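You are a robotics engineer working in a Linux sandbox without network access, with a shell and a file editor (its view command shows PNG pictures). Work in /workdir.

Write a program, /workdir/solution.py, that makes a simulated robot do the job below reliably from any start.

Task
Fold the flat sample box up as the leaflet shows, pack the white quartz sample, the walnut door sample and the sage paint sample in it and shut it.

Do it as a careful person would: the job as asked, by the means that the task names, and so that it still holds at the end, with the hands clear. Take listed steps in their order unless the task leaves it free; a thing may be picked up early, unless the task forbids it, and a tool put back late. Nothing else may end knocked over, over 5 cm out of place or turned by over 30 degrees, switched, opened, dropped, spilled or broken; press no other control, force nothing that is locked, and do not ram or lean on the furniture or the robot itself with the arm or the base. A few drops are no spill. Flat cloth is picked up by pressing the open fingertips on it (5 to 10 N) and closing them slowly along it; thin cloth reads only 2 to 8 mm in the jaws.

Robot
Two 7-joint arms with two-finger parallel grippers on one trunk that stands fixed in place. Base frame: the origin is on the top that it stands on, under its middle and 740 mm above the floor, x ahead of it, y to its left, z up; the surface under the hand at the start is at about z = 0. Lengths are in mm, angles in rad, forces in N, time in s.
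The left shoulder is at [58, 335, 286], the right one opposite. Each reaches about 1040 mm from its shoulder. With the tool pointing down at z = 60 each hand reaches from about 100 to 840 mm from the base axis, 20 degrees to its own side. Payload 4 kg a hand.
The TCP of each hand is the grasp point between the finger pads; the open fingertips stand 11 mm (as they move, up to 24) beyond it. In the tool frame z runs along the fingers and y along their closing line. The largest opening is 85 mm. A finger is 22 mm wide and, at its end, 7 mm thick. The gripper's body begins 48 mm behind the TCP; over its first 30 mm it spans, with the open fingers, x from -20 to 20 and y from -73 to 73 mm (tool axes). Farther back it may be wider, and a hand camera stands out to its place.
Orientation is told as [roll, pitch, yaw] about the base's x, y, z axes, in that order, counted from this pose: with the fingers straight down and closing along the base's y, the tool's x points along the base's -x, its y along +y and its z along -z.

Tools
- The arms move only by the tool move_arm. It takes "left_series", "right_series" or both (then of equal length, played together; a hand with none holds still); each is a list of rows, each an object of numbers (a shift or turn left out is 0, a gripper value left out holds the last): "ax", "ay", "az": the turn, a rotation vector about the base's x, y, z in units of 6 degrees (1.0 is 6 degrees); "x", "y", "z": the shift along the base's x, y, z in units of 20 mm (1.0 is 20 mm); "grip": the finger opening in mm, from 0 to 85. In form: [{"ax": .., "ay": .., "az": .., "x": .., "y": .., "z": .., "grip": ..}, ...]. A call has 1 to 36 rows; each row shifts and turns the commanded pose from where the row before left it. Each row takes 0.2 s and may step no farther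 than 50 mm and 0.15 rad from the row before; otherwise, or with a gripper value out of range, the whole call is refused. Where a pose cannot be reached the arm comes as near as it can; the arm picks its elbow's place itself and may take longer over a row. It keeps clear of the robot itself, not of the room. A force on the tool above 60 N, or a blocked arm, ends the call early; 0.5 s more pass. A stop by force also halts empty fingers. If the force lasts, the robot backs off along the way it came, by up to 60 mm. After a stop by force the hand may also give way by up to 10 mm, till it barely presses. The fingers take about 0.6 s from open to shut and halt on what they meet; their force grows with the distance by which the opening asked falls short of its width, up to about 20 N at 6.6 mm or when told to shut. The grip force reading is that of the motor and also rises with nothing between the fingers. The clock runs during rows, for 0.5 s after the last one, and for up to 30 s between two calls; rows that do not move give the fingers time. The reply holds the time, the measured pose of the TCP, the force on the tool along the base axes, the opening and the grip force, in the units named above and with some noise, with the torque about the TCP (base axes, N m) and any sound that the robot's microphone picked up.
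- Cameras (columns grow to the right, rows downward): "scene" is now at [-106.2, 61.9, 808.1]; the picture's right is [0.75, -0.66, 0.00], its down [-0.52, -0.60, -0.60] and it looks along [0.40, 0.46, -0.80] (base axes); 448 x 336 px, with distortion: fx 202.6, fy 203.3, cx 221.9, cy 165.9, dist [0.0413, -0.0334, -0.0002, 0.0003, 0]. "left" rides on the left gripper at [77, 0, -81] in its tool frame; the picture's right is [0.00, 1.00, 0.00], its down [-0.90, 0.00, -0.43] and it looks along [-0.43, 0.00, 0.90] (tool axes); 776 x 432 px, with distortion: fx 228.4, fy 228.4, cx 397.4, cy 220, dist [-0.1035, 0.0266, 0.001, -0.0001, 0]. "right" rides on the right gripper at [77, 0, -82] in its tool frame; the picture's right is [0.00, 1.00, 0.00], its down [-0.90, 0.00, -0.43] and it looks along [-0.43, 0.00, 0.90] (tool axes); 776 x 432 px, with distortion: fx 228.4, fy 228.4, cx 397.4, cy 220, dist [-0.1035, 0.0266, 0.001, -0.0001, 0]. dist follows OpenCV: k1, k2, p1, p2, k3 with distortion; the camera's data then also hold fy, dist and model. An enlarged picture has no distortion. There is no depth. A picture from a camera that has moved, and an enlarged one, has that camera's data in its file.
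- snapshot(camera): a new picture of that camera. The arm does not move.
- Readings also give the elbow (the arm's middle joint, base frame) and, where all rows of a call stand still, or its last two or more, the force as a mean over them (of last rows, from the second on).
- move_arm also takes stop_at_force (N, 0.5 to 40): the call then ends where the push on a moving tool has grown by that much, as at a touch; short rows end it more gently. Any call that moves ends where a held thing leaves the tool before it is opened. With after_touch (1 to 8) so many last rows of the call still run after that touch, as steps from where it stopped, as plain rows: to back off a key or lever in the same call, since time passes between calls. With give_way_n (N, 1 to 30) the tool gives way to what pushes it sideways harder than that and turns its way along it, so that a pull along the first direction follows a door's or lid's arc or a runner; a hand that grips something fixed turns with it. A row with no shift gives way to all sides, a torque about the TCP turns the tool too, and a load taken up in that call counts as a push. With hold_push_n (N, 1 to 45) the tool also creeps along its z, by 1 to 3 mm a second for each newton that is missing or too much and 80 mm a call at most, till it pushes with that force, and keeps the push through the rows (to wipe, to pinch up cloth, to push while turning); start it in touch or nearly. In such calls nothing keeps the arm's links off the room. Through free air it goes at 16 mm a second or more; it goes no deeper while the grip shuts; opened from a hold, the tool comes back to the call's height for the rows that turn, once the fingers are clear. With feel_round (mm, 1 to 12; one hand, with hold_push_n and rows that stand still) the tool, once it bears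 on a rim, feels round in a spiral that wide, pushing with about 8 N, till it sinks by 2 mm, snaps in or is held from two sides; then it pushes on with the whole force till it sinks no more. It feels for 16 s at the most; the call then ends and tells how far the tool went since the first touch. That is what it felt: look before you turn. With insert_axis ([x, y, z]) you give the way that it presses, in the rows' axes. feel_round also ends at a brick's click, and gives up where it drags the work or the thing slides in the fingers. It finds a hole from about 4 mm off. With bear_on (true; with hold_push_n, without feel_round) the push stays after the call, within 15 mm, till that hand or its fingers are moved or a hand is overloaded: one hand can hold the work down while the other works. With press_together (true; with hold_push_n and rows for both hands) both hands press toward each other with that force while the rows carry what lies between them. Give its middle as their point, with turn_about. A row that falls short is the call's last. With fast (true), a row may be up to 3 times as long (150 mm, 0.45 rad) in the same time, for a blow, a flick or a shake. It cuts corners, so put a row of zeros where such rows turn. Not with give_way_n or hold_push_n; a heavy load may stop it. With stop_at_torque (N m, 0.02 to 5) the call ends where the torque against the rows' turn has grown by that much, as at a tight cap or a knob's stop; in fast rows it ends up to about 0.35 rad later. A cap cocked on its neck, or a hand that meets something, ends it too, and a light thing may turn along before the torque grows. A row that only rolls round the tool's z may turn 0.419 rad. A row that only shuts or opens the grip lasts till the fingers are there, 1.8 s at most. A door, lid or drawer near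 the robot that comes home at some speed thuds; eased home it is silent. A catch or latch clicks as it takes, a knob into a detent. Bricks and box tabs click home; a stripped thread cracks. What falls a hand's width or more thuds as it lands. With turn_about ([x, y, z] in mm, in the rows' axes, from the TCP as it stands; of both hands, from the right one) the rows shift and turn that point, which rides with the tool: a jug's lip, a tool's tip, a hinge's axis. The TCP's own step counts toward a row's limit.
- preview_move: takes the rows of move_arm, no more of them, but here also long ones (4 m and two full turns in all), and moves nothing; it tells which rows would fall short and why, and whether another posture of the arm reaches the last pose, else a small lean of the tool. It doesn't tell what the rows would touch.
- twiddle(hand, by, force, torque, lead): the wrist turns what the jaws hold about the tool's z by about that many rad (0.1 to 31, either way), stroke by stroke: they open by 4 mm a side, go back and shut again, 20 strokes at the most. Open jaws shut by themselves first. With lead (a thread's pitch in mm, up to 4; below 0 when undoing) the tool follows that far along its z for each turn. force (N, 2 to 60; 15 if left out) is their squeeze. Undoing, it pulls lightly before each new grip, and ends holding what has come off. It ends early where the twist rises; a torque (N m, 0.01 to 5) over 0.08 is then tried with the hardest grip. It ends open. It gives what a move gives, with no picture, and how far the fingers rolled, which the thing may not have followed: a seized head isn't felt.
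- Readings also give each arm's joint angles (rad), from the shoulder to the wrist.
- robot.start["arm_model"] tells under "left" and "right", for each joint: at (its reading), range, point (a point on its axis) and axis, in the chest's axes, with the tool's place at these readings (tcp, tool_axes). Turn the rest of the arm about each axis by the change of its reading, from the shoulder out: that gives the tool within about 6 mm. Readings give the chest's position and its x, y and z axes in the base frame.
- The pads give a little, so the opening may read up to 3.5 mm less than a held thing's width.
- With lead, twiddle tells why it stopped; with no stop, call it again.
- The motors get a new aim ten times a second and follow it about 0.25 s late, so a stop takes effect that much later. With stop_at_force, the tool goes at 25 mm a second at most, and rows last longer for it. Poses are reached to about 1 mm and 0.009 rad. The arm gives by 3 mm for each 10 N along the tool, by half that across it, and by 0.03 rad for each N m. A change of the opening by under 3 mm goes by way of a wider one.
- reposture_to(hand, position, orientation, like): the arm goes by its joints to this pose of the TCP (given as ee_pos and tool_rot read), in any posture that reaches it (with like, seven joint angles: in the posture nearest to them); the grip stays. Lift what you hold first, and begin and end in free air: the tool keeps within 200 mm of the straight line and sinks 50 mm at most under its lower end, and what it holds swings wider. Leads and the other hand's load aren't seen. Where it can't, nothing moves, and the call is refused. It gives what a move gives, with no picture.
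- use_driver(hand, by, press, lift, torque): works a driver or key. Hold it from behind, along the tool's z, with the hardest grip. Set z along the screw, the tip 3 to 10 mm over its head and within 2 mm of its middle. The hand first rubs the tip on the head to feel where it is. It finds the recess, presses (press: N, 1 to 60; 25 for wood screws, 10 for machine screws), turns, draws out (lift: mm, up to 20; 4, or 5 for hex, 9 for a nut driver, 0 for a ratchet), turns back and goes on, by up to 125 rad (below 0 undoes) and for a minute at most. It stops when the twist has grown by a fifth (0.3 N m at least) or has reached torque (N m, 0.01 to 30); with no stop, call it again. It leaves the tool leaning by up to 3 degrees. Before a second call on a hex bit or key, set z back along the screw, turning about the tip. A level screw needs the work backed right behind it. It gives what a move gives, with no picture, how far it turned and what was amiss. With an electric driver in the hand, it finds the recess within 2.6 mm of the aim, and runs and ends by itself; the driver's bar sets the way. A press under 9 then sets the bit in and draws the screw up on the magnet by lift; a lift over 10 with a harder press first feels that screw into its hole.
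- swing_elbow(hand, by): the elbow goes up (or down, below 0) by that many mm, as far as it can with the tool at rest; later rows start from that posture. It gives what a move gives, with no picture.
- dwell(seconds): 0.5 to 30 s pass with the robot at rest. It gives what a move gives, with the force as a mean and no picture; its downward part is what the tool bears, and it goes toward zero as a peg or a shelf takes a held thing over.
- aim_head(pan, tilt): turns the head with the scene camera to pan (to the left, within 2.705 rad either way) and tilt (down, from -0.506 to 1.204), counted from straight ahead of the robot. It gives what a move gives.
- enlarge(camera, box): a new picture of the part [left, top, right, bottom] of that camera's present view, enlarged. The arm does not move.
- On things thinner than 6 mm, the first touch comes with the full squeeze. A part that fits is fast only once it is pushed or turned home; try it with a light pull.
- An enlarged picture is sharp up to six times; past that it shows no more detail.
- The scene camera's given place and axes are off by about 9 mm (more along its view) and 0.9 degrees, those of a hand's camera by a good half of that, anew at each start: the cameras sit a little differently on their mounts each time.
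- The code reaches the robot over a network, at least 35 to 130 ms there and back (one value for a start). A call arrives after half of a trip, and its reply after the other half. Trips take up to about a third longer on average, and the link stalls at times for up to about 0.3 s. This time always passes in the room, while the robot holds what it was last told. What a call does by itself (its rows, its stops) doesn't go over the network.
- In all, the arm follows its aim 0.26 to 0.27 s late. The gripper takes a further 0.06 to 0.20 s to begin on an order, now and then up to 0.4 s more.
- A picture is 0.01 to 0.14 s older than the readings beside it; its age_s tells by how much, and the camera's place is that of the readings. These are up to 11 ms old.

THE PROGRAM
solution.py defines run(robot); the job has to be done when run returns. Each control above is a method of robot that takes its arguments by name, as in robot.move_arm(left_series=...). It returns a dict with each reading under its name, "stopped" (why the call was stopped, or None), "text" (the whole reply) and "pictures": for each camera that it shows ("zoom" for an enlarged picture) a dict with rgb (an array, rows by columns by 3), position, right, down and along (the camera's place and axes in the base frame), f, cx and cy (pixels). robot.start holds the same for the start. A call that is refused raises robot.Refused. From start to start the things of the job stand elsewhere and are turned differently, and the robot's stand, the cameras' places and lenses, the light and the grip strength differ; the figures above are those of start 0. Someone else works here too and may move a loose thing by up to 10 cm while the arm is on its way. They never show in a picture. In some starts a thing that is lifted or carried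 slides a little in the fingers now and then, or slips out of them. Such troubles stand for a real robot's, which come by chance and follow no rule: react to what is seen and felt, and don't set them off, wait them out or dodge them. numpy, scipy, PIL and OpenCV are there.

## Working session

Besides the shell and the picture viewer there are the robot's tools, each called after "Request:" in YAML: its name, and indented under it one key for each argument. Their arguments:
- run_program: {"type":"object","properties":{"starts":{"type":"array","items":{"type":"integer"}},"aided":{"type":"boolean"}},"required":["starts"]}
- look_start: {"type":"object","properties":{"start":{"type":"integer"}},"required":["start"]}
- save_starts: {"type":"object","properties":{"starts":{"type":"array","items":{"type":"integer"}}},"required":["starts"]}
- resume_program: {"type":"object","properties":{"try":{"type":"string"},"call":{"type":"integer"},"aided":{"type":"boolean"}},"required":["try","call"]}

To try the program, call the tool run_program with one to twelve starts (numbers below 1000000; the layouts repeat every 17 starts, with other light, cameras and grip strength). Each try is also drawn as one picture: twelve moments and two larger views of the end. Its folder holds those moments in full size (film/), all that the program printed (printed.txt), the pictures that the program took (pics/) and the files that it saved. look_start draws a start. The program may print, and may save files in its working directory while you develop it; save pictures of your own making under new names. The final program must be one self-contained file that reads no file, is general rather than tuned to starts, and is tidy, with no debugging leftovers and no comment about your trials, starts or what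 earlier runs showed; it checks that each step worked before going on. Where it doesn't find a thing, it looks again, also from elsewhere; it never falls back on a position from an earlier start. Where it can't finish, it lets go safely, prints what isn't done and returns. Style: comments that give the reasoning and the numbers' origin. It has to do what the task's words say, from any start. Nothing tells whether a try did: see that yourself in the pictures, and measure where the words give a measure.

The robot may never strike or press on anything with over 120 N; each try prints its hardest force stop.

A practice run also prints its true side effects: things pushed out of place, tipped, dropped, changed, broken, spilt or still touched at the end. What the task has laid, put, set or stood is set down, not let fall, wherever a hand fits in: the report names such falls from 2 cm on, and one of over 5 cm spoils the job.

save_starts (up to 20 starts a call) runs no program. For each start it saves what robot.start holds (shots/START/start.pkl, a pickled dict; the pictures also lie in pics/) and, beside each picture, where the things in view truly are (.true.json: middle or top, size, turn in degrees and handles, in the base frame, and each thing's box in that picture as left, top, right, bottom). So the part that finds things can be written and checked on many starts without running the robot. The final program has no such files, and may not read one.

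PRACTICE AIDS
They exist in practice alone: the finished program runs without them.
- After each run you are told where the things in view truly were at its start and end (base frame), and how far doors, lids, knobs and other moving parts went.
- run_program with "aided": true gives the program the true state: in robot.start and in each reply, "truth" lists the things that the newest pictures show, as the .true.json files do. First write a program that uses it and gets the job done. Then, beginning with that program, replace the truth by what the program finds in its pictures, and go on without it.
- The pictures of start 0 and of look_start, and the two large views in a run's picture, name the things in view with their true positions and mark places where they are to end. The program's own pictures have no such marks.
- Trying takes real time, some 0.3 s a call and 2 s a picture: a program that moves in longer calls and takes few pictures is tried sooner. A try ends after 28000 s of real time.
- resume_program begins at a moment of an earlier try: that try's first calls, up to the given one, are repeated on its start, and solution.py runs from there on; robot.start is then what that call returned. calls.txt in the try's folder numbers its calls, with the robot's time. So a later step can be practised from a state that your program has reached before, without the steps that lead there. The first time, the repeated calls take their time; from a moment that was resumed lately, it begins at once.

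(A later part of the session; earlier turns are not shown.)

```bash
cd /workdir && sed -n 276,312p dev/src/55_view.py; cat dev/src/20_arm.py; cat dev/truthroom.py dev/aided.py dev/run1.py dev/data.py dev/build.sh; cat dev/lib.py
```

```text
        """For each contour point in sight: its prism, whether the table is behind it, and how
        much of an edge the picture has within `reach` mm of it."""
        frames, found = self.frames(), []
        for view in views:
            contours = view.contours(self.prisms, frames)
            strength = view.edge_profiles(view.likeness(self.kind), contours, reach)[1].max(1)
            found.append((contours[0], contours[3], np.clip(strength, 0, 1)))
        return [np.concatenate(column) for column in zip(*found)]

    def borne_out(self, views, reach=0.8):
        """The share of its outline against the table that the pictures show in its place."""
        _, bare, strength = self.agreement(views, reach)
        return (strength[bare] > 0.45).sum() / (bare.sum() + 4)

    def fit(self, views, doubts, reaches, cameras=(), skipped=()):
        """Moves the thing, and turns its hinges, till its contours lie on the pictures' edges.

        `doubts` says how far the place (mm) and each hinge (degrees) may be off. The mounts of
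        `cameras` are corrected along with it. Tells how far each of these may then be off.
        """
        hinges = [name for name in doubts if name != "place"]
        spread = np.r_[doubts["place"] * np.array([1, 1, 0.3]), [doubts[name] for name in hinges],
                       np.tile([6, 6, 6, 0.012, 0.012, 0.012], len(cameras))]
        mounts = {view.camera: view.mount for view in views}
        moved = np.concatenate([np.zeros(3 + len(hinges))] + [mounts[camera] for camera in cameras])
        for reach in reaches:
            J, offset, error = (np.concatenate(column) for column in zip(*(
                self.equations(view, reach, hinges, cameras, skipped) for view in views)))
            change = np.zeros(len(spread))
            for _ in range(4):
                # Neighbouring points err together, so each counts for a fifth.
                weight = 0.2 / error ** 2 / (1 + ((offset - J @ change) / np.maximum(error * 2, reach / 3)) ** 4)
                known = J.T @ (J * weight[:, None]) + np.diag(spread ** -2)
                change = np.linalg.solve(known, J.T @ (weight * offset) - moved / spread ** 2)
            moved += change
            self.place = self.place + change[:3]
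            for name, by in zip(hinges, change[3:]):


# --------------------------------------------------------------------------- the arms

TIP = 24.0  # the shut fingertips stand this far beyond the TCP
TIP_HALF = np.array([11.0, 7.0])  # half sizes of the shut pair of fingertips, tool x and y

# Spheres round the hand, measured in pictures of it: x, y when shut, y when open, z, radius
# (tool frame). The first FINGER_SPHERES are the fingers' ends, which are meant to touch things.
HAND_SPHERES = np.array(
    [(0, s * shut, s * wide, z, r) for shut, wide, z, r in
     [(1, 47, 14, 10), (2, 50, 0, 12), (14, 52, -20, 16), (30, 58, -40, 19), (43, 57, -59, 20),
      (24, 52, -78, 22)] for s in (-1, 1)]
    + [(0, 0, 0, -66, 24), (0, 0, 0, -110, 40), (0, 0, 0, -150, 44), (84, 0, 0, -97, 24),
       (54, 0, 0, -100, 22), (-36, 0, 0, -104, 26), (54, 24, 24, -155, 28),
       (54, -24, -24, -155, 28), (0, 0, 0, -200, 42), (0, 0, 0, -255, 44), (0, 0, 0, -309, 52)],
    float)
FINGER_SPHERES = 4
# Spheres along the forearm (wrist to elbow) and the upper arm (elbow to shoulder).
FOREARM = np.array([0.2, 0.4, 0.6, 0.8, 1.0])
UPPER_ARM = np.array([0.17, 0.34, 0.51, 0.68])
HAND_RADII = HAND_SPHERES[:, 4]
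LINK_RADII = np.array([44, 44, 46, 50, 62, 54, 52, 52, 54], float)
RADII = np.r_[HAND_RADII, LINK_RADII]

# How far the joints give (mm per N and square mm of lever), measured by pressing on a table, and
# how far the tool does (mm per N). The robot calls an arm blocked once its joints give by 27 mm.
JOINT_GIVE = np.array([1.13] * 4 + [1.43] * 3) * 1e-6
TOOL_GIVE = np.array([0.15, 0.15, 0.3])
MOST_GIVE = 23.0


def tip_reach(opening):
    """How far the fingertips stand beyond the TCP: they swing on links 57.5 mm long."""
    return np.sqrt(57.5 ** 2 - (np.asarray(opening) / 2 - 5.5) ** 2) - 33.2


def hand_spheres(P, R, opening):
    """Middles of the hand's spheres for TCP poses of any batch shape."""
    share = np.broadcast_to(np.asarray(opening, float) / 85.0, P.shape[:-1])[..., None]
    x, shut, wide, z = HAND_SPHERES[:, :4].T
    shorter = (TIP - tip_reach(85.0 * share)) * (z > -10)
    local = np.stack([x + 0 * share, shut + (wide - shut) * share, z - shorter], -1)
    return P[..., None, :] + local @ np.swapaxes(R, -1, -2)


class Arm:
    """Kinematics of one arm, from the model that the robot reports; all of it takes batches."""

    def __init__(self, start, hand):
        model = start["arm_model"][hand]
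        chest = np.array(start["chest position"], float)
        points = np.vstack([model["point"], model["tcp"]]) + chest
        axes, tool = np.array(model["axis"], float), np.array(model["tool_axes"], float).T
        for i in range(6, -1, -1):  # undo the joints: the arm then points straight up
            back = turn(axes[i], -np.degrees(model["at"][i]))
            points[i + 1:] = points[i] + (points[i + 1:] - points[i]) @ back.T
            axes[i + 1:] = axes[i + 1:] @ back.T
            tool = back @ tool
        self.foot, self.offsets, self.tool = points[0], np.diff(points, axis=0), tool
        self.signs = np.sign(axes.sum(1))  # the joints turn about z and y by turns
        self.limits = np.array(model["range"], float)
        self.shoulder = np.array([points[0, 0], points[0, 1], points[1, 2]])
        self.upper, self.fore, self.hand = np.diff(points[[1, 3, 5, 7], 2])

    def forward(self, q):
        """Points on the joints' axes, these axes, and the TCP's position and rotation."""
        q = np.asarray(q, float) * self.signs
        X, Y, Z = (np.broadcast_to(e, q.shape[:-1] + (3,)) for e in np.eye(3))
        at, points, axes = self.foot + 0 * X, [], []
        for i in range(7):
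            c, s = np.cos(q[..., i, None]), np.sin(q[..., i, None])
            points.append(at)
            axes.append((Y if i % 2 else Z) * self.signs[i])
            if i % 2:
                X, Z = c * X - s * Z, s * X + c * Z
            else:
                X, Y = c * X + s * Y, c * Y - s * X
            at = at + X * self.offsets[i, 0] + Y * self.offsets[i, 1] + Z * self.offsets[i, 2]
        return np.stack(points, -2), np.stack(axes, -2), at, np.stack([X, Y, Z], -1) @ self.tool

    def step(self, q, P, R):
        """One least-motion step toward a pose, which is how the robot picks its elbow's place."""
        points, axes, at, rot = self.forward(q)
        J = np.concatenate([np.cross(axes, at[..., None, :] - points) / 1000, axes], -1)
        twist = 0.5 * np.cross(rot, np.broadcast_to(R, rot.shape), axis=-2).sum(-1)
        error = np.concatenate([(P - at) / 1000, twist], -1)
        gain = np.linalg.solve(np.swapaxes(J, -1, -2) @ J + 2e-5 * np.eye(6), error[..., None])
        return q + np.clip((J @ gain)[..., 0], -0.4, 0.4), np.abs(error).max(-1)

    def follow(self, q, P, R):
        """Joint angles along a finely cut tool path (batch, k, ...), and where it kept to it."""
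        path, kept = [], []
        for k in range(P.shape[-2]):
            for _ in range(3):
                q, error = self.step(q, P[..., k, :], R[..., k, :, :])
            path.append(q)
            kept.append(error < 0.004)
        return np.stack(path, -2), np.stack(kept, -1)

    def elbow(self, P, R, swivel):
        """Wrist, elbow, and the room (mm) left to the limits of the elbow and wrist joints."""
        wrist = P - self.hand * R[..., 2]
        span = np.linalg.norm(wrist - self.shoulder, axis=-1, keepdims=True)
        line = (wrist - self.shoulder) / span
        along = np.minimum((self.upper ** 2 - self.fore ** 2 + span ** 2) / (2 * span), self.upper)
        high = unit(UP - line * line[..., 2:])
        aside = np.cos(swivel) * high + np.sin(swivel) * np.cross(line, high)
        elbow = self.shoulder + along * line + np.sqrt(np.maximum(
            self.upper ** 2 - along ** 2, 0)) * aside
        bend = np.arccos(np.clip((unit(wrist - elbow) * R[..., 2]).sum(-1), -1, 1))
        span = span[..., 0]
        # The folded elbow holds the wrist 243 mm from the shoulder, the straight one 735 mm.
        room = np.minimum(np.minimum(span - 243, 722 - span), (self.limits[5, 1] - bend) * 150)
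        return wrist, elbow, room

    def postures(self, P, R, swivel):
        """The two sets of joint angles (wrist flipped or not) for one pose and elbow place."""
        wrist, elbow, _ = self.elbow(P, R, swivel)
        upper, fore = unit(elbow - self.shoulder), unit(wrist - elbow)
        a1, a2 = np.arctan2(upper[1], upper[0]), np.arccos(upper[2])
        if upper[:2] @ (wrist - self.shoulder)[:2] < 0:  # the upper arm leans back
            a1, a2 = a1 + np.pi, -a2
        F = Rotation.from_euler("ZY", [a1, a2]).as_matrix()
        f = F.T @ fore
        a3, a4 = np.arctan2(f[1], f[0]), np.arccos(np.clip(f[2], -1, 1))
        M = (F @ Rotation.from_euler("ZY", [a3, a4]).as_matrix()).T @ R @ self.tool.T
        a5, a6 = np.arctan2(M[1, 2], M[0, 2]), np.arccos(np.clip(M[2, 2], -1, 1))
        a7 = np.arctan2(M[2, 1], -M[2, 0])
        q = np.array([[a1, a2, a3, a4, a5, a6, a7], [a1, a2, a3, a4, a5 + np.pi, -a6, a7 + np.pi]])
        q = wrap(q * self.signs, 2 * np.pi)
        for _ in range(5):  # takes up the links' small sideways offsets
            q, _ = self.step(q, P, R)
        return q

    def link_spheres(self, wrist, elbow):
        wrist, elbow = wrist[..., None, :], elbow[..., None, :]
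        return np.concatenate([wrist + FOREARM[:, None] * (elbow - wrist),
                               elbow + UPPER_ARM[:, None] * (self.shoulder - elbow)], -2)

    def spheres(self, q, opening):
        points, _, P, R = self.forward(q)
        links = self.link_spheres(points[..., 5, :], points[..., 3, :])
        return np.concatenate([hand_spheres(P, R, opening), links], -2)

    def give(self, q):
        """The matrices that turn a force on the TCP into its shift: of the joints, and in all."""
        points, axes, at, rot = self.forward(q)
        J = np.cross(axes, at - points)
        joints = J.T @ (JOINT_GIVE[:, None] * J)
        return joints, joints + rot @ np.diag(TOOL_GIVE) @ rot.T

    def bearable(self, P):
        """Roughly the most that the arm can press down with there: the shoulder and elbow give."""
        levers = ((P - self.shoulder)[..., :2] ** 2).sum(-1) + 350 ** 2
        return MOST_GIVE / (JOINT_GIVE[0] * levers)

    def joint_room(self, q):
        """Room to the nearest joint limit, as mm at 150 mm from the joint."""
        return 150 * np.minimum(q - self.limits[:, 0], self.limits[:, 1] - q).min(-1)
def truth_room(T):
    lf = T['sample box leaflet']; yaw = lf['yaw']
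    # table yaw: 45 or 0
    A = abs(wrap(yaw-45,180)) < 22
    n = np.array([.7071,-.7071,0]) if A else EX
    c = np.array([*lf['centre'][:2],0.]); Ry = turn(UP,yaw)
    if Ry[:,1]@n < 0: Ry = turn(UP,yaw+180)
    d = 395 if A else 575
    ax = np.column_stack([n,np.cross(UP,n),UP])
    items=[solid(n*(d+500),(500,3000,3000),ax)]
    items += LEAFLET_SOLIDS.moved(*placed([*c[:2], yaw])).items
    return Room(Solids(items), [(-.7071,.7071,285),(.7071,.7071,940),(-.7071,-.7071,250)] if A else [(-1,0,105),(0,1,425),(0,-1,760)]), n, d
KNOWN = {3: [{'name': 'white quartz sample', 'centre': [264.0, 208.0, 10.0], 'yaw': -141.0}, {'name': 'walnut door sample', 'centre': [393.0, -60.0, 10.0], 'yaw': 54.0}, {'name': 'sage paint sample', 'centre': [452.0, 88.0, 10.0], 'yaw': -3.0}, {'name': 'sample box leaflet', 'centre': [462.0, -364.0, 133.0], 'yaw': -105.0}], 8: [{'name': 'white quartz sample', 'centre': [505.0, 603.0, 10.0], 'yaw': 46.0}, {'name': 'walnut door sample', 'centre': [703.0, 453.0, 10.0], 'yaw': 128.0}, {'name': 'sage paint sample', 'centre': [547.0, 380.0, 10.0], 'yaw': 72.0}, {'name': 'sample box leaflet', 'centre': [408.0, 44.0, 133.0], 'yaw': -141.0}], 5: [{'name': 'white quartz sample', 'centre': [369.0, 646.0, 10.0], 'yaw': -139.0}, {'name': 'walnut door sample', 'centre': [577.0, 280.0, 10.0], 'yaw': -64.0}, {'name': 'sage paint sample', 'centre': [720.0, 407.0, 10.0], 'yaw': -128.0}, {'name': 'sample box leaflet', 'centre': [399.0, 44.0, 133.0], 'yaw': -131.0}], 9: [{'name': 'white quartz sample', 'centre': [632.0, 616.0, 10.0], 'yaw': -45.0}, {'name': 'walnut door sample', 'centre': [423.0, 663.0, 10.0], 'yaw': 16.0}, {'name': 'sage paint sample', 'centre': [600.0, 354.0, 10.0], 'yaw': -135.0}, {'name': 'sample box leaflet', 'centre': [364.0, 30.0, 133.0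], 'yaw': -142.0}], 2: [{'name': 'white quartz sample', 'centre': [613.0, 469.0, 10.0], 'yaw': 138.0}, {'name': 'walnut door sample', 'centre': [466.0, 532.0, 10.0], 'yaw': -146.0}, {'name': 'sage paint sample', 'centre': [548.0, 257.0, 10.0], 'yaw': 127.0}, {'name': 'sample box leaflet', 'centre': [348.0, -45.0, 133.0], 'yaw': -130.0}], 11: [{'name': 'white quartz sample', 'centre': [338.0, 626.0, 10.0], 'yaw': 53.0}, {'name': 'walnut door sample', 'centre': [481.0, 609.0, 10.0], 'yaw': 148.0}, {'name': 'sage paint sample', 'centre': [537.0, 470.0, 10.0], 'yaw': 136.0}, {'name': 'sample box leaflet', 'centre': [423.0, 71.0, 133.0], 'yaw': -131.0}], 6: [{'name': 'white quartz sample', 'centre': [433.0, 568.0, 10.0], 'yaw': -107.0}, {'name': 'walnut door sample', 'centre': [545.0, 510.0, 10.0], 'yaw': -173.0}, {'name': 'sage paint sample', 'centre': [477.0, 319.0, 10.0], 'yaw': 21.0}, {'name': 'sample box leaflet', 'centre': [344.0, -49.0, 133.0], 'yaw': -137.0}], 14: [{'name': 'white quartz sample', 'centre': [511.0, 350.0, 10.0], 'yaw': -107.0}, {'name': 'walnut door sample', 'centre': [489.0, 573.0, 10.0], 'yaw': -133.0}, {'name': 'sage paint sample', 'centre': [655.0, 475.0, 10.0], 'yaw': 46.0}, {'name': 'sample box leaflet', 'centre': [518.0, 77.0, 133.0], 'yaw': -133.0}], 7: [{'name': 'white quartz sample', 'centre': [459.0, 538.0, 10.0], 'yaw': 54.0}, {'name': 'walnut door sample', 'centre': [350.0, 639.0, 10.0], 'yaw': -130.0}, {'name': 'sage paint sample', 'centre': [638.0, 297.0, 10.0], 'yaw': -149.0}, {'name': 'sample box leaflet', 'centre': [358.0, -58.0, 133.0], 'yaw': -142.0}], 0: [{'name': 'white quartz sample', 'centre': [404.0, 691.0, 10.0], 'yaw': 27.0}, {'name': 'walnut door sample', 'centre': [567.0, 629.0, 10.0], 'yaw': -105.0}, {'name': 'sage paint sample',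 'centre': [572.0, 338.0, 10.0], 'yaw': -166.0}, {'name': 'sample box leaflet', 'centre': [433.0, 34.0, 133.0], 'yaw': -127.0}], 10: [{'name': 'white quartz sample', 'centre': [526.0, 492.0, 10.0], 'yaw': -91.0}, {'name': 'walnut door sample', 'centre': [542.0, 698.0, 10.0], 'yaw': 23.0}, {'name': 'sage paint sample', 'centre': [618.0, 324.0, 10.0], 'yaw': 104.0}, {'name': 'sample box leaflet', 'centre': [449.0, 86.0, 133.0], 'yaw': -138.0}], 15: [{'name': 'white quartz sample', 'centre': [412.0, 641.0, 10.0], 'yaw': 42.0}, {'name': 'walnut door sample', 'centre': [487.0, 490.0, 10.0], 'yaw': -120.0}, {'name': 'sage paint sample', 'centre': [741.0, 433.0, 10.0], 'yaw': -112.0}, {'name': 'sample box leaflet', 'centre': [502.0, 163.0, 133.0], 'yaw': -131.0}], 12: [{'name': 'white quartz sample', 'centre': [450.0, 698.0, 10.0], 'yaw': 123.0}, {'name': 'walnut door sample', 'centre': [601.0, 343.0, 10.0], 'yaw': 78.0}, {'name': 'sage paint sample', 'centre': [590.0, 537.0, 10.0], 'yaw': -76.0}, {'name': 'sample box leaflet', 'centre': [374.0, -11.0, 133.0], 'yaw': -136.0}], 16: [{'name': 'white quartz sample', 'centre': [517.0, 691.0, 10.0], 'yaw': 177.0}, {'name': 'walnut door sample', 'centre': [585.0, 461.0, 10.0], 'yaw': -92.0}, {'name': 'sage paint sample', 'centre': [583.0, 306.0, 10.0], 'yaw': -66.0}, {'name': 'sample box leaflet', 'centre': [331.0, 9.0, 133.0], 'yaw': -131.0}], 4: [{'name': 'white quartz sample', 'centre': [366.0, 665.0, 10.0], 'yaw': 52.0}, {'name': 'walnut door sample', 'centre': [523.0, 580.0, 10.0], 'yaw': 104.0}, {'name': 'sage paint sample', 'centre': [668.0, 421.0, 10.0], 'yaw': 148.0}, {'name': 'sample box leaflet', 'centre': [493.0, 70.0, 133.0], 'yaw': -131.0}], 1: [{'name': 'white quartz sample', 'centre': [94.0, 168.0, 10.0], 'yaw': -63.0},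 {'name': 'walnut door sample', 'centre': [3.0, 200.0, 10.0], 'yaw': 96.0}, {'name': 'sage paint sample', 'centre': [273.0, 34.0, 10.0], 'yaw': 117.0}, {'name': 'sample box leaflet', 'centre': [359.0, -283.0, 133.0], 'yaw': -92.0}]}
START = None

# ---- dev only
import time
np.set_printoptions(suppress=True, precision=1, linewidth=200)
LOG = open('log.txt', 'w')
def log(*a):
    print(*a, file=LOG); LOG.flush()
I = lambda v: ','.join(f'{int(round(x))}' for x in v)
SHORT = lambda n: ''.join(w[0] for w in n.replace('lid flap','f l a p').split()) if ' ' in n else n
TRUTH = {}
def take_truth(r):
    for t in r.get('truth') or []: TRUTH[t['name'].replace('flat sample box ', '')] = t
def true_place():
    b = TRUTH['flat sample box']; return np.array([*b['centre'][:2], b['yaw']-90.])
def true_angles():
    return {n: t['now'] for n, t in TRUTH.items() if 'now' in t}
QUIET = set(); LAST = {}
def changed():
    now = {SHORT(n) if n != 'lid' else n: f'{a:.0f}' for n, a in sorted(true_angles().items())}
    now['box'] = f"{true_place()}t{TRUTH['flat sample box']['tilt']}"
    out = ' '.join(f'{n}={a}' for n, a in now.items() if LAST.get(n, '0') != a and (a != '-0' or n in LAST and LAST[n] not in ('0', '-0'))); LAST.update(now); return out
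def note(self, tag, hand, picture=False):
    if tag in QUIET: return
    h = self.hands
    if picture and PICS: take_truth(h.robot.snapshot(camera=OTHER[hand]))
    take_truth(h.reply); R, t = placed(self.seen.place); P, rot = h.pose(hand)
    extra = [l[:110] for l in h.reply['text'].split('\n') if 'allow a turn' not in l and not any(l.startswith(k) for k in ('time_s','left_','right_','chest','head','hardest','stops')) and 'as much as was asked' not in l]
    b = TRUTH.get('flat sample box')
    log(f"{h.reply['time_s']:5.0f} {tag} {hand[0]} tip={I(R.T@(P+tip_reach(h.width(hand))*rot[:,2]-t))} e={I(R.T@(P-h.aim[hand][0]))} F={I(R.T@h.force(hand))} w={h.width(hand):.0f} oF={I(R.T@h.force(OTHER[hand]))} {extra or ''}",
        changed())
Job.note = note
Job.trace = lambda self, *a: log('  ', *[np.round(x) if isinstance(x,(float,np.ndarray)) else x for x in a])
PICS = True
class TrueEyes:
    def __init__(s, hands):
        s.hands = hands
        if START is not None: take_truth({'truth': KNOWN[START % 17]})
        take_truth(hands.robot.start)
        if 'sample box leaflet' not in TRUTH: take_truth(hands.robot.snapshot(camera='scene'))
        s.room, s.wall_n, s.wall_d = truth_room(TRUTH); s.box = s; s.update()
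    def update(s):
        take_truth(s.hands.reply); s.place = true_place(); s.angles = true_angles()
        s.samples = {n: np.array([*t['centre'][:2], t['yaw']]) for n, t in TRUTH.items() if n.endswith(' sample')}
    def look(s, hand):
        r = s.hands.robot.snapshot(camera=hand); take_truth(r); s.hands.reply = r if hand+'_ee_pos' in r else s.hands.reply; s.update()
    def sample_solids(s, but=None):
        return Solids(sample_solid(v) for n, v in s.samples.items() if n != but)
RealEyes = Eyes; Eyes = TrueEyes
ROUTINE = ('time_s','left_','right_','chest','head pan','hardest','stops')
def listen(robot):
    inner = robot.move_arm
    def move_arm(**k):
        r = inner(**k)
        for l in r['text'].split('\n'):
            if l.strip() and not l.startswith(ROUTINE) and not any(w in l for w in ('allow a turn', 'as much as was asked', 'stopped in row')):
                log('      HEARD', f"{r['time_s']:.0f}", l[:160])
        return r
    robot.move_arm = move_arm

QUIET = {"let go", "released"}; PICS = False
FIRST = 0; LAST_STEP = 99
def run(robot):
    listen(robot); job = Job(robot)
    setup(job)
    for index in range(FIRST, min(len(STEPS), LAST_STEP + 1)):
        shunned = []
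        for attempt in range(3):
            log('==', index, *STEPS[index])
            try:
                job.do(index, shunned); break
            except Trouble as t:
                log('TROUBLE', t); job.note('trouble', 'left'); job.note('trouble', 'right')
                shunned += [job.seen.place.copy()] * isinstance(t, OutOfReach)
                if STEPS[index][0] == 'shut': break
                job.back_off(); job.seen.look('left'); job.seen.look('right')
        else:
            break
        if STEPS[index][0] == 'roll' and job.seen.angles['front wall'] < 80: break
    robot.dwell(seconds=5); take_truth(robot.snapshot(camera='right')); take_truth(robot.snapshot(camera='left')); log(changed())
def setup(job): pass
def resumed(job, **defaults):
    for h in HANDS:
        if job.hands.force(h)[2] > 8: job.holder = h; job.let_go()
    job.seen.look('left'); job.seen.look('right')
    for n, a in defaults.items(): TRUTH.setdefault(n.replace('_', ' '), {'now': a})
    job.seen.update(); log({SHORT(k): round(v) for k, v in job.seen.angles.items()})
def steps(job, indices):
    for index in indices:
        log('==', index, *STEPS[index])
        try:
            job.do(index, [])
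        except Trouble as t:
            log('TROUBLE', t); job.note('trouble', 'left'); job.note('trouble', 'right')
            return False
    return True
def finish(robot):
    robot.dwell(seconds=5); take_truth(robot.snapshot(camera='right')); take_truth(robot.snapshot(camera='left')); log('END', changed())

# ---- dev only: real survey, true tracking, everything pickled
import pickle
def packed_reply(r):
    r = dict(r); r['pictures'] = {c: {**p, 'rgb': cv2.imencode('.png', p['rgb'])[1]} for c, p in r.get('pictures', {}).items()}
    return r
COUNT = [0]
def keep(tag, r, **more):
    COUNT[0] += 1; take_truth(r)
    with open('data.pkl', 'ab') as f: pickle.dump(dict(tag=tag, reply=packed_reply(r), truth=dict(TRUTH), **more), f)
class DataEyes(RealEyes):
    step = None
    def view(s, camera, reply=None):
        reply = reply or s.hands.robot.snapshot(camera=camera)
        keep('survey', reply, camera=camera, hands=packed_reply({**s.hands.reply, 'pictures': {}}))
        return RealEyes.view(s, camera, reply)
    def update(s):
        s.box.place = true_place(); s.box.angles = true_angles()
        s.samples = {n: np.array([*t['centre'][:2], t['yaw']]) for n, t in TRUTH.items() if n.endswith(' sample')}
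    def look(s, hand):
        import sys
        why = sys._getframe(1).f_code.co_name
        prior = dict(place=s.place.copy(), angles=dict(s.angles), samples={n: v.copy() for n, v in s.samples.items()})
        for camera in [hand] + (['scene'] if why in ('do', 'run') else []):
            keep(why, s.hands.robot.snapshot(camera=camera), camera=camera, hands=packed_reply({**s.hands.reply, 'pictures': {}}), prior=prior, step=s.step)
        s.update()
        lf = TRUTH['sample box leaflet']
        if np.linalg.norm(np.array(lf['centre'][:2]) - s.leaflet.place[:2]) > 8: log('LEAFLET AT', lf['centre'], lf['yaw'])
Eyes = DataEyes
def setup(job):
    inner0 = job.hands.robot.reposture_to
    def rp(**k):
        try: return inner0(**k)
        except job.hands.robot.Refused as r:
            log('REFUSED', k['hand'], np.round(k['position']), np.round(np.array(k['like'])*100), 'from', np.round(job.hands.joints(k['hand'])*100), np.round(job.hands.joints(OTHER[k['hand']])*100)); raise
    job.hands.robot.reposture_to = rp
    t0 = time.process_time(); job.survey(); e = job.seen
    def err(p, x, d=0, per=360): return np.r_[p[:2]-x['centre'][:2], wrap(p[2]-x['yaw']-d, per)]
    msg = ('SURVEY', f"t={job.hands.reply['time_s']:.0f} cpu={time.process_time()-t0:.0f}", 'leaf', err(e.leaflet.place, TRUTH['sample box leaflet']), 'box', err(e.place, TRUTH['flat sample box'], -90),
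          *[err(e.samples[n], TRUTH[n], 0, 180) if n in e.samples and n in TRUTH else None for n in BERTHS], e.room.edges[:, 2])
    log(*msg); print(*msg); log({c: m * [1, 1, 1, 57, 57, 57] for c, m in e.mounts.items()})
    with open('data.pkl', 'ab') as f: pickle.dump(dict(tag='state', mounts=e.mounts, edges=e.room.edges, leaflet=e.leaflet.place, greys=e.greys), f)
    e.update()
    inner = job.do
    def do(index, *a):
        e.step = index; return inner(index, *a)
    job.do = do
#!/bin/bash
# usage: build.sh [extra dev files...]
cd /workdir; cat dev/src/*.py "$@" > solution.py; python3 -m py_compile solution.py
import os; os.environ['OMP_NUM_THREADS']=os.environ['OPENBLAS_NUM_THREADS']='1'
import glob, json, pickle, sys, time
G={}; exec(compile(''.join(open(f).read() for f in sorted(glob.glob('/workdir/dev/src/*.py')))+open('/workdir/dev/truthroom.py').read(),'all.py','exec'),G); globals().update(G)
np.set_printoptions(suppress=True, precision=1, linewidth=200)
SHOTS=sorted(int(k.split('/')[-2]) for k in glob.glob('/workdir/shots/*/'))
def shot(k):
    s=pickle.load(open(f'/workdir/shots/{k}/start.pkl','rb')); T={}
    for f in glob.glob(f'/workdir/shots/{k}/pics/*.true.json'):
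        for x in json.load(open(f))['things']: T[x['name']]=x
    return s,T
def sheet(tiles,cols,name='m'):
    h=max(t.shape[0] for t in tiles); w=max(t.shape[1] for t in tiles); W=np.zeros((h*((len(tiles)+cols-1)//cols),w*cols,3),np.uint8)
    for i,t in enumerate(tiles): W[i//cols*h:i//cols*h+t.shape[0], i%cols*w:i%cols*w+t.shape[1]]=t
    cv2.imwrite(f'/workdir/tmp/{name}.png',W[...,::-1])
def dots(im,view,P,c,s=1,r=0):
    for u,v in view.project(np.array(P,float).reshape(-1,3)): cv2.circle(im,(int(round((u+.5)*s-.5)),int(round((v+.5)*s-.5))),r,c,-1)
def load(run,k):
    out=[]
    with open(f'/workdir/runs/{run}_start{k}/data.pkl','rb') as f:
        while True:
            try: out.append(pickle.load(f))
            except Exception: break
    return out
class Stub: pass
def eyes_for(D):
    s=D[0]['reply']; h=Stub(); h.arms={x:Arm(s,x) for x in HANDS}; h.reply=s; h.robot=Stub(); h.robot.start=s; return Eyes(h)
def view_of(e,d):
    r=dict(d['reply']); r['pictures']={c:{**p,'rgb':cv2.imdecode(p['rgb'],1)} for c,p in r['pictures'].items()}
    e.hands.reply=d['hands']; v=e.view(d['camera'],r); v.rgb=r['pictures'][d['camera']]['rgb']; return v
def tplace(T,name='flat sample box'):
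    t=T[name]; return np.array([*t['centre'][:2],t['yaw']-90*(name=='flat sample box')],float)
def tangles(T): return {n:t['now'] for n,t in T.items() if 'now' in t}
def err(a,b,per=360): return np.r_[(a-b)[:2],wrap((a-b)[2],per)]
def overlay(v,thing,s=1,im=None):
    im=cv2.resize(v.rgb,None,fx=s,fy=s) if im is None else im
    part,point,across,bare=v.contours(thing.prisms,thing.frames())
    dots(im,v,point[bare],(255,0,0),s,1); dots(im,v,point[~bare],(0,0,255),s,1); return im
def surveyed(run,k,D=None):
    D=D or load(run,k); st=[d for d in D if d['tag']=='state'][0]; S=[d for d in D if d['tag']=='survey']; e=eyes_for(S); T=S[-1]['truth']
    for c in CAMERAS: e.mounts[c][:]=st['mounts'][c]
    e.leaflet=Thing(SHEET_PRISM,"paper",lambda _: {0: SHEET_FRAME},st['leaflet'],{}); e.box=Thing(BOX_PRISMS,"card",panel_frames,tplace(T),{})
    e.room=Room(LEAFLET_SOLIDS.moved(*placed(st['leaflet'])),st['edges']); e.greys=dict(st['greys'])
    return e,S,T
```

```bash
cd /workdir && for k in 4 9 2; do echo "--- $k"; awk '/== 8 /{p=1} /== 10 /{p=0} p' runs/061_start$k/log.txt | cut -c1-150 | grep -v "bear\|score" | head -$([ $k = 4 ] && echo 16 || echo 60) | tail -$([ $k = 4 ] && echo 16 || echo 28); done; grep -h -A3 "deepest" runs/05*/log.txt runs/04*/log.txt | grep "fw=" | cut -c1-150 | tail -20
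```

```text
--- 4
== 8 crease front wall
   way right (0, 12, 1)
  589 edge r tip=215,0,1 e=0,0,0 F=1,0,-1 w=0 oF=-9,0,41  
  591 lift r tip=215,0,1 e=4,1,-1 F=6,0,0 w=0 oF=-9,0,40  
  592 lift r tip=214,0,6 e=5,1,-2 F=8,0,0 w=0 oF=-10,1,40  fw=2 iw=1 wt=1
  593 lift r tip=213,0,15 e=4,1,-2 F=7,0,0 w=0 oF=-8,1,41  fw=5 iw=3 wt=3
  595 lift r tip=211,0,25 e=3,1,-1 F=7,0,0 w=0 oF=-9,0,41  fw=7 iw=6 wt=6
  596 lift r tip=208,0,35 e=3,1,-1 F=6,0,2 w=0 oF=-9,0,41  fw=11 iw=8 wt=9
  598 lift r tip=204,0,44 e=3,1,0 F=7,-1,1 w=0 oF=-8,0,41  fw=13 iw=11 wt=12
  599 lift r tip=196,-1,53 e=0,0,1 F=0,-1,0 w=0 oF=-7,0,41  fw=1 iw=-1 wt=-1
TROUBLE its edge slips off the fingertips
  600 trouble l tip=0,1,4 e=0,0,0 F=-7,1,41 w=0 oF=0,0,0  
  600 trouble r tip=230,0,58 e=0,0,1 F=0,0,0 w=0 oF=-7,1,41  
== 8 crease front wall
   way right (0, -12, 1)
  624 edge r tip=215,0,1 e=0,0,0 F=1,0,0 w=0 oF=-9,0,39  
--- 9
  575 trouble l tip=229,0,52 e=-1,0,-1 F=0,-1,0 w=0 oF=-6,-1,22  
  575 trouble r tip=0,0,8 e=0,0,0 F=-6,-1,22 w=0 oF=0,-1,0  
== 8 crease front wall
   way left (0, 12, 1)
  595 edge l tip=215,-1,1 e=0,0,0 F=0,0,-1 w=0 oF=-5,0,22  iw=0 wt=0
  596 lift l tip=215,-1,1 e=4,0,2 F=8,1,0 w=0 oF=-4,0,22  fw=0
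  598 lift l tip=215,0,6 e=2,0,1 F=5,-1,-1 w=0 oF=-4,0,22  fw=3 iw=1 wt=1
  599 lift l tip=214,0,15 e=4,0,1 F=7,-1,0 w=0 oF=-4,0,22  fw=5 iw=3 wt=3
  601 lift l tip=212,0,24 e=3,-1,1 F=7,-1,0 w=0 oF=-5,1,22  fw=8 iw=6 wt=6
  602 lift l tip=209,0,34 e=3,0,1 F=5,-1,0 w=0 oF=-4,0,23  fw=11 iw=7 wt=8
  604 lift l tip=205,0,42 e=3,-1,2 F=6,-1,1 w=0 oF=-3,1,22  fw=13 iw=11 wt=12
  605 lift l tip=200,0,50 e=4,0,2 F=7,-1,3 w=0 oF=-4,0,22  fw=15 iw=13 wt=15
  607 lift l tip=194,0,58 e=3,0,2 F=5,-1,1 w=0 oF=-5,0,23  fw=20 iw=14
  608 lift l tip=187,0,66 e=3,0,2 F=5,-1,1 w=0 oF=-4,0,22  fw=22 wt=21
  610 lift l tip=179,0,70 e=2,-1,2 F=4,0,3 w=0 oF=-5,1,22  wt=31
  611 lift l tip=171,0,75 e=1,0,1 F=2,-1,1 w=0 oF=-4,0,22  fw=24 wt=38
  621 deepest l tip=119,-1,92 e=0,-1,-1 F=2,1,0 w=0 oF=-4,0,22  fw=67 iw=7 lfe=89 wt=30 box=[425. 373.  15.]t0
  623 done l tip=220,0,89 e=-1,0,0 F=0,0,0 w=0 oF=-6,0,23  fw=30 iw=1 wt=16
== 9 roll front wall
   slide [425. 373.  15.] [305. 393. -98.] 30 1
  650 grasped l tip=75,285,5 e=0,0,0 F=0,1,0 w=48 oF=0,0,0  box=[424. 369.  15.]t0
  656 down l tip=203,365,5 e=0,0,0 F=-1,0,0 w=48 oF=1,1,0  
  672 gripped l tip=-1,91,24 e=0,1,-1 F=0,-1,0 w=3 oF=0,0,-1  rs=90 box=[425. 369.  15.]t0
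  678 slid l tip=-26,20,24 e=-1,1,-1 F=0,-1,-1 w=3 oF=0,0,0  fw=29 box=[303. 393. -98.]t0
   way right (0, 0, -1)
  714 rolled r tip=88,0,13 e=-4,0,6 F=-3,1,5 w=21 oF=-1,1,39  fw=89 iw=80 lfe=90 ls=91 rfe=90 wt=85
  717 squeezed r tip=89,0,13 e=-3,0,6 F=-2,0,6 w=19 oF=1,1,40  iw=85 wt=82
  721 done r tip=93,-1,83 e=0,-1,0 F=1,-1,0 w=30 oF=0,1,40  fw=90 iw=103 wt=76
--- 2
  596 trouble r tip=0,0,5 e=0,0,0 F=-5,1,26 w=0 oF=1,-1,0  
== 8 crease front wall
   way left (-40, -12, 1)
  614 edge l tip=217,40,2 e=0,0,0 F=0,1,1 w=0 oF=-4,1,26  iw=0 wt=0
  616 lift l tip=217,40,1 e=4,0,0 F=6,1,0 w=0 oF=-5,1,26  fw=0
  617 lift l tip=217,40,6 e=4,-1,0 F=7,1,0 w=0 oF=-5,1,26  fw=2 iw=1 wt=1
  618 lift l tip=216,40,15 e=4,-1,0 F=7,-1,0 w=0 oF=-5,1,26  fw=4 iw=3 wt=4
  620 lift l tip=214,40,25 e=3,-1,1 F=7,0,1 w=0 oF=-6,0,26  fw=7 iw=6 wt=7
  621 lift l tip=211,40,35 e=3,-1,1 F=6,-2,1 w=0 oF=-5,-1,27  fw=9 iw=9 wt=9
  622 lift l tip=207,40,43 e=3,-1,1 F=6,0,1 w=0 oF=-5,0,26  fw=12 iw=11 wt=12
  624 lift l tip=202,40,52 e=3,-1,1 F=7,0,1 w=0 oF=-4,0,26  fw=14 iw=13 wt=14
  625 lift l tip=196,40,59 e=2,-1,0 F=5,0,2 w=0 oF=-5,0,27  fw=16 iw=14 wt=20
  627 lift l tip=190,40,65 e=2,0,0 F=4,1,2 w=0 oF=-5,1,26  fw=18 wt=24
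  628 lift l tip=181,40,71 e=1,0,0 F=4,-1,1 w=0 oF=-6,0,27  wt=35
  630 lift l tip=172,40,75 e=1,0,-1 F=2,1,1 w=0 oF=-4,0,26  fw=20 wt=43
  639 deepest l tip=118,39,92 e=-1,-1,0 F=2,1,2 w=0 oF=-5,1,26  fw=64 iw=8 lfe=88 ls=89 wt=36
  641 done l tip=219,42,87 e=0,0,0 F=1,0,0 w=0 oF=-5,0,27  fw=28 iw=1 lfe=85 wt=19
== 9 roll front wall
   slide [365. 348.  -1.] [ 325.  308. -151.] 40 1
  686 grasped l tip=295,107,4 e=1,-1,-1 F=0,-1,0 w=48 oF=0,1,1  box=[365. 343.  -1.]t0
  692 down l tip=362,-87,4 e=0,0,0 F=0,0,-3 w=48 oF=1,0,0  
  704 gripped l tip=0,91,24 e=0,0,0 F=1,1,-1 w=3 oF=1,1,-1  rs=90 box=[366. 342.  -1.]t0
  713 slid l tip=6,-114,24 e=0,0,0 F=0,1,0 w=3 oF=-1,0,0  bw=0 fw=27 box=[ 322.  308. -151.]t0
   way right (0, 0, 1)
  748 rolled r tip=87,-1,14 e=-5,-1,7 F=-5,-1,7 w=22 oF=-1,0,40  fw=89 iw=71 lfe=90 ls=90 rfe=90 wt=91
  751 squeezed r tip=88,-1,14 e=-5,-1,7 F=-4,-1,6 w=20 oF=-2,0,40  iw=78 wt=86
  755 done r tip=92,1,85 e=0,1,1 F=0,1,0 w=30 oF=-2,0,41  fw=50 iw=43 lfe=87 rfe=89 wt=53
rbe=86
  688 deepest l tip=-66,58,28 e=0,0,0 F=-1,-1,0 w=0 oF=-1,-2,23  fw=90 iw=86 lbe=81 lfe=90 llw=1 ls=91 flap=101 rbe=157 rfe=90 rlw=1 rs=91 wt=93 box=[
  629 deepest l tip=-67,58,28 e=-1,0,0 F=0,-1,1 w=0 oF=-2,-1,21  fw=90 iw=86 lbe=81 lfe=90 ls=91 rbe=156 rfe=90 rs=91 wt=93 box=[465. 369.  19.]t0
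  388 deepest l tip=166,0,36 e=3,0,2 F=5,1,2 w=0 oF=-7,-2,43  fw=7 iw=72 ls=91 rs=91 wt=12
  390 done l tip=202,-1,87 e=-1,-1,-1 F=0,-1,0 w=0 oF=-8,-3,43  fw=0 iw=34 ls=90 wt=1
  398 deepest l tip=120,0,92 e=1,0,0 F=2,0,1 w=0 oF=-6,-2,42  fw=64 iw=8 lfe=85 ls=84 rfe=86 rs=85 wt=35
  400 done l tip=223,-1,88 e=1,0,0 F=0,0,0 w=0 oF=-6,-2,42  fw=28 iw=1 lfe=78 rfe=80 wt=18
  464 deepest l tip=118,0,92 e=-1,0,1 F=2,-1,1 w=0 oF=-6,-1,42  fw=77 iw=6 rfe=89 wt=11
  466 done l tip=221,-2,89 e=0,-1,1 F=0,-1,0 w=0 oF=-5,-1,43  fw=35 iw=1 rfe=88 wt=5
```

```bash
cd /workdir && grep -H -A3 " rolled " runs/0[345]*/log.txt | grep -v "==\|way\|^--" | sed 's/runs\///; s/\/log.txt.//; s/lfe=[0-9]* //; s/rfe=[0-9]* //; s/oF=[-0-9,]* //; s/box=.*//' | cut -c1-130 | tail -42; grep -n "" runs/061_start2/calls.txt | sed -n 1,3p
```

```text
1:1 2.5 s aim_head
2:2 2.5 s snapshot
3:3 4.8 s aim_head
```

```bash
cd /workdir && grep -l "rolled" runs/*/log.txt | head -20; grep -H -A3 "rolled" runs/0[0-5]*/log.txt | grep -v "==\|way\|^--" | sed 's/runs\///; s/\/log.txt.//; s/lfe=[0-9]* //; s/rfe=[0-9]* //; s/oF=[-0-9,]* //; s/box=.*//' | cut -c1-130 | tail -42
```

```text
runs/061_start2/log.txt
runs/061_start9/log.txt
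```

```bash
cd /workdir && ls runs | tr '\n' ' ' | cut -c1-1500; echo; ls runs/046_start9; awk '$2>=712 && $2<=756' runs/061_start2/calls.txt | tr '\n' ';' ; echo; awk '$2>=535 && $2<=592' runs/061_start4/calls.txt | tr '\n' ';'
```

```text
002_start3 003_start1 004_start11 005_start16 006_start5 007_start5 008_start3 009_start3 010_start3 011_start3 012_start3 013_start3 014_start3 015_start3 016_start3 017_start3 018_start9 019_start4 019_start9 020_start4 020_start9 021_start9 022_start9 023_start9 024_start9 025_start9 026_start9 027_start9 028_start9 029_start9 030_start9 031_start9 032_start9 033_start9 034_start4 034_start9 035_start5 035_start9 036_start9 037_start9 038_start0 038_start9 039_start9 040_start9 041_start9 042_start9 043_start9 044_start9 045_start9 046_start9 047_start9 048_start9 049_start9 050_start9 051_start9 052_start9 053_start9 054_start9 055_start9 056_start9 057_start9 058_start9 060_start1 060_start11 060_start2 060_start6 061_start0 061_start11 061_start2 061_start4 061_start7 061_start9 

calls.txt
comp.pkl
film
film.png
log.txt
pics
printed.txt
solution.py
342 713.0 s move_arm;343 714.1 s move_arm;344 715.3 s move_arm;345 715.4 s snapshot;346 717.5 s move_arm;347 718.7 s reposture_to;348 718.8 s snapshot;349 720.2 s move_arm;350 721.2 s move_arm;351 723.4 s move_arm;352 725.1 s move_arm;353 727.1 s reposture_to;354 729.1 s reposture_to;355 731.8 s reposture_to;356 734.7 s reposture_to;357 737.1 s reposture_to;358 737.1 s snapshot;359 738.6 s move_arm;360 746.2 s move_arm;361 747.5 s move_arm;362 748.3 s move_arm;363 751.3 s move_arm;364 753.2 s move_arm;365 755.2 s move_arm;366 755.2 s snapshot;367 755.3 s snapshot;
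224 535.7 s move_arm;225 535.8 s snapshot;226 537.0 s move_arm;227 538.4 s move_arm;228 539.8 s move_arm;229 539.9 s snapshot;230 539.9 s snapshot;231 541.5 s move_arm;232 542.6 s move_arm;233 552.9 s move_arm;234 555.2 s move_arm;235 556.2 s reposture_to;236 563.1 s reposture_to;237 563.4 s snapshot;238 564.9 s move_arm;239 565.9 s move_arm;240 568.1 s move_arm;241 576.1 s move_arm;242 579.1 s move_arm;243 581.4 s reposture_to;244 581.4 s snapshot;245 583.7 s move_arm;246 585.0 s move_arm;247 586.8 s move_arm;248 587.6 s move_arm;249 589.2 s move_arm;250 590.6 s move_arm;251 592.0 s move_arm;
```

```bash
cd /workdir && grep -H -i "click" runs/0[345]*/log.txt | cut -c1-100 | head; for r in 044 045 046; do echo "-- $r"; grep -B1 -A7 -i "squeez\|shut" runs/${r}_start9/log.txt | sed 's/oF=[-0-9,]* //; s/box=.*//' | cut -c1-150 | head -14; done
```

```text
runs/046_start9/log.txt:      HEARD 510 heard: click, click
runs/046_start9/log.txt:  510 top l tip=92,45,55 e=0,0,0 F=0,0,0 w=0 oF=-3,0,42 ['heard: click, clic
-- 044
  494 roll 15 10 l tip=89,45,23 e=-4,0,2 F=-5,-2,9 w=20  bw=1 iw=67 wt=94
  495 squeezed l tip=89,45,23 e=-4,0,2 F=-4,-1,8 w=20  iw=68 wt=93
  500 held l tip=89,45,23 e=-4,0,2 F=-3,-1,10 w=19  iw=72 wt=90
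  502 opened l tip=87,45,23 e=-5,0,2 F=-3,0,1 w=27  fw=88 iw=66 wt=86
  504 done l tip=92,44,83 e=-1,-1,0 F=0,0,1 w=30  fw=51 iw=40 lfe=89 ls=91 rfe=88 rs=91 wt=53

-- 045
  497 r3 l tip=90,45,9 e=-2,0,2 F=-4,1,8 w=17  iw=95 wt=75
  498 squeeze l tip=94,45,9 e=1,0,2 F=-1,0,3 w=9  fw=90 iw=109 wt=71 
  502 held l tip=94,45,9 e=1,0,2 F=0,1,4 w=9  
  504 open l tip=94,45,10 e=1,0,2 F=-1,0,0 w=26  iw=104 wt=75
  506 up l tip=93,45,83 e=1,0,0 F=0,0,0 w=30  iw=103 wt=76
== 10 crease lid flap
   score None
   slide [326. 354.  27.] [ 306.  274. -146.] 44
  551 grasped l tip=395,100,6 e=0,0,1 F=0,0,0 w=48  
-- 046
```

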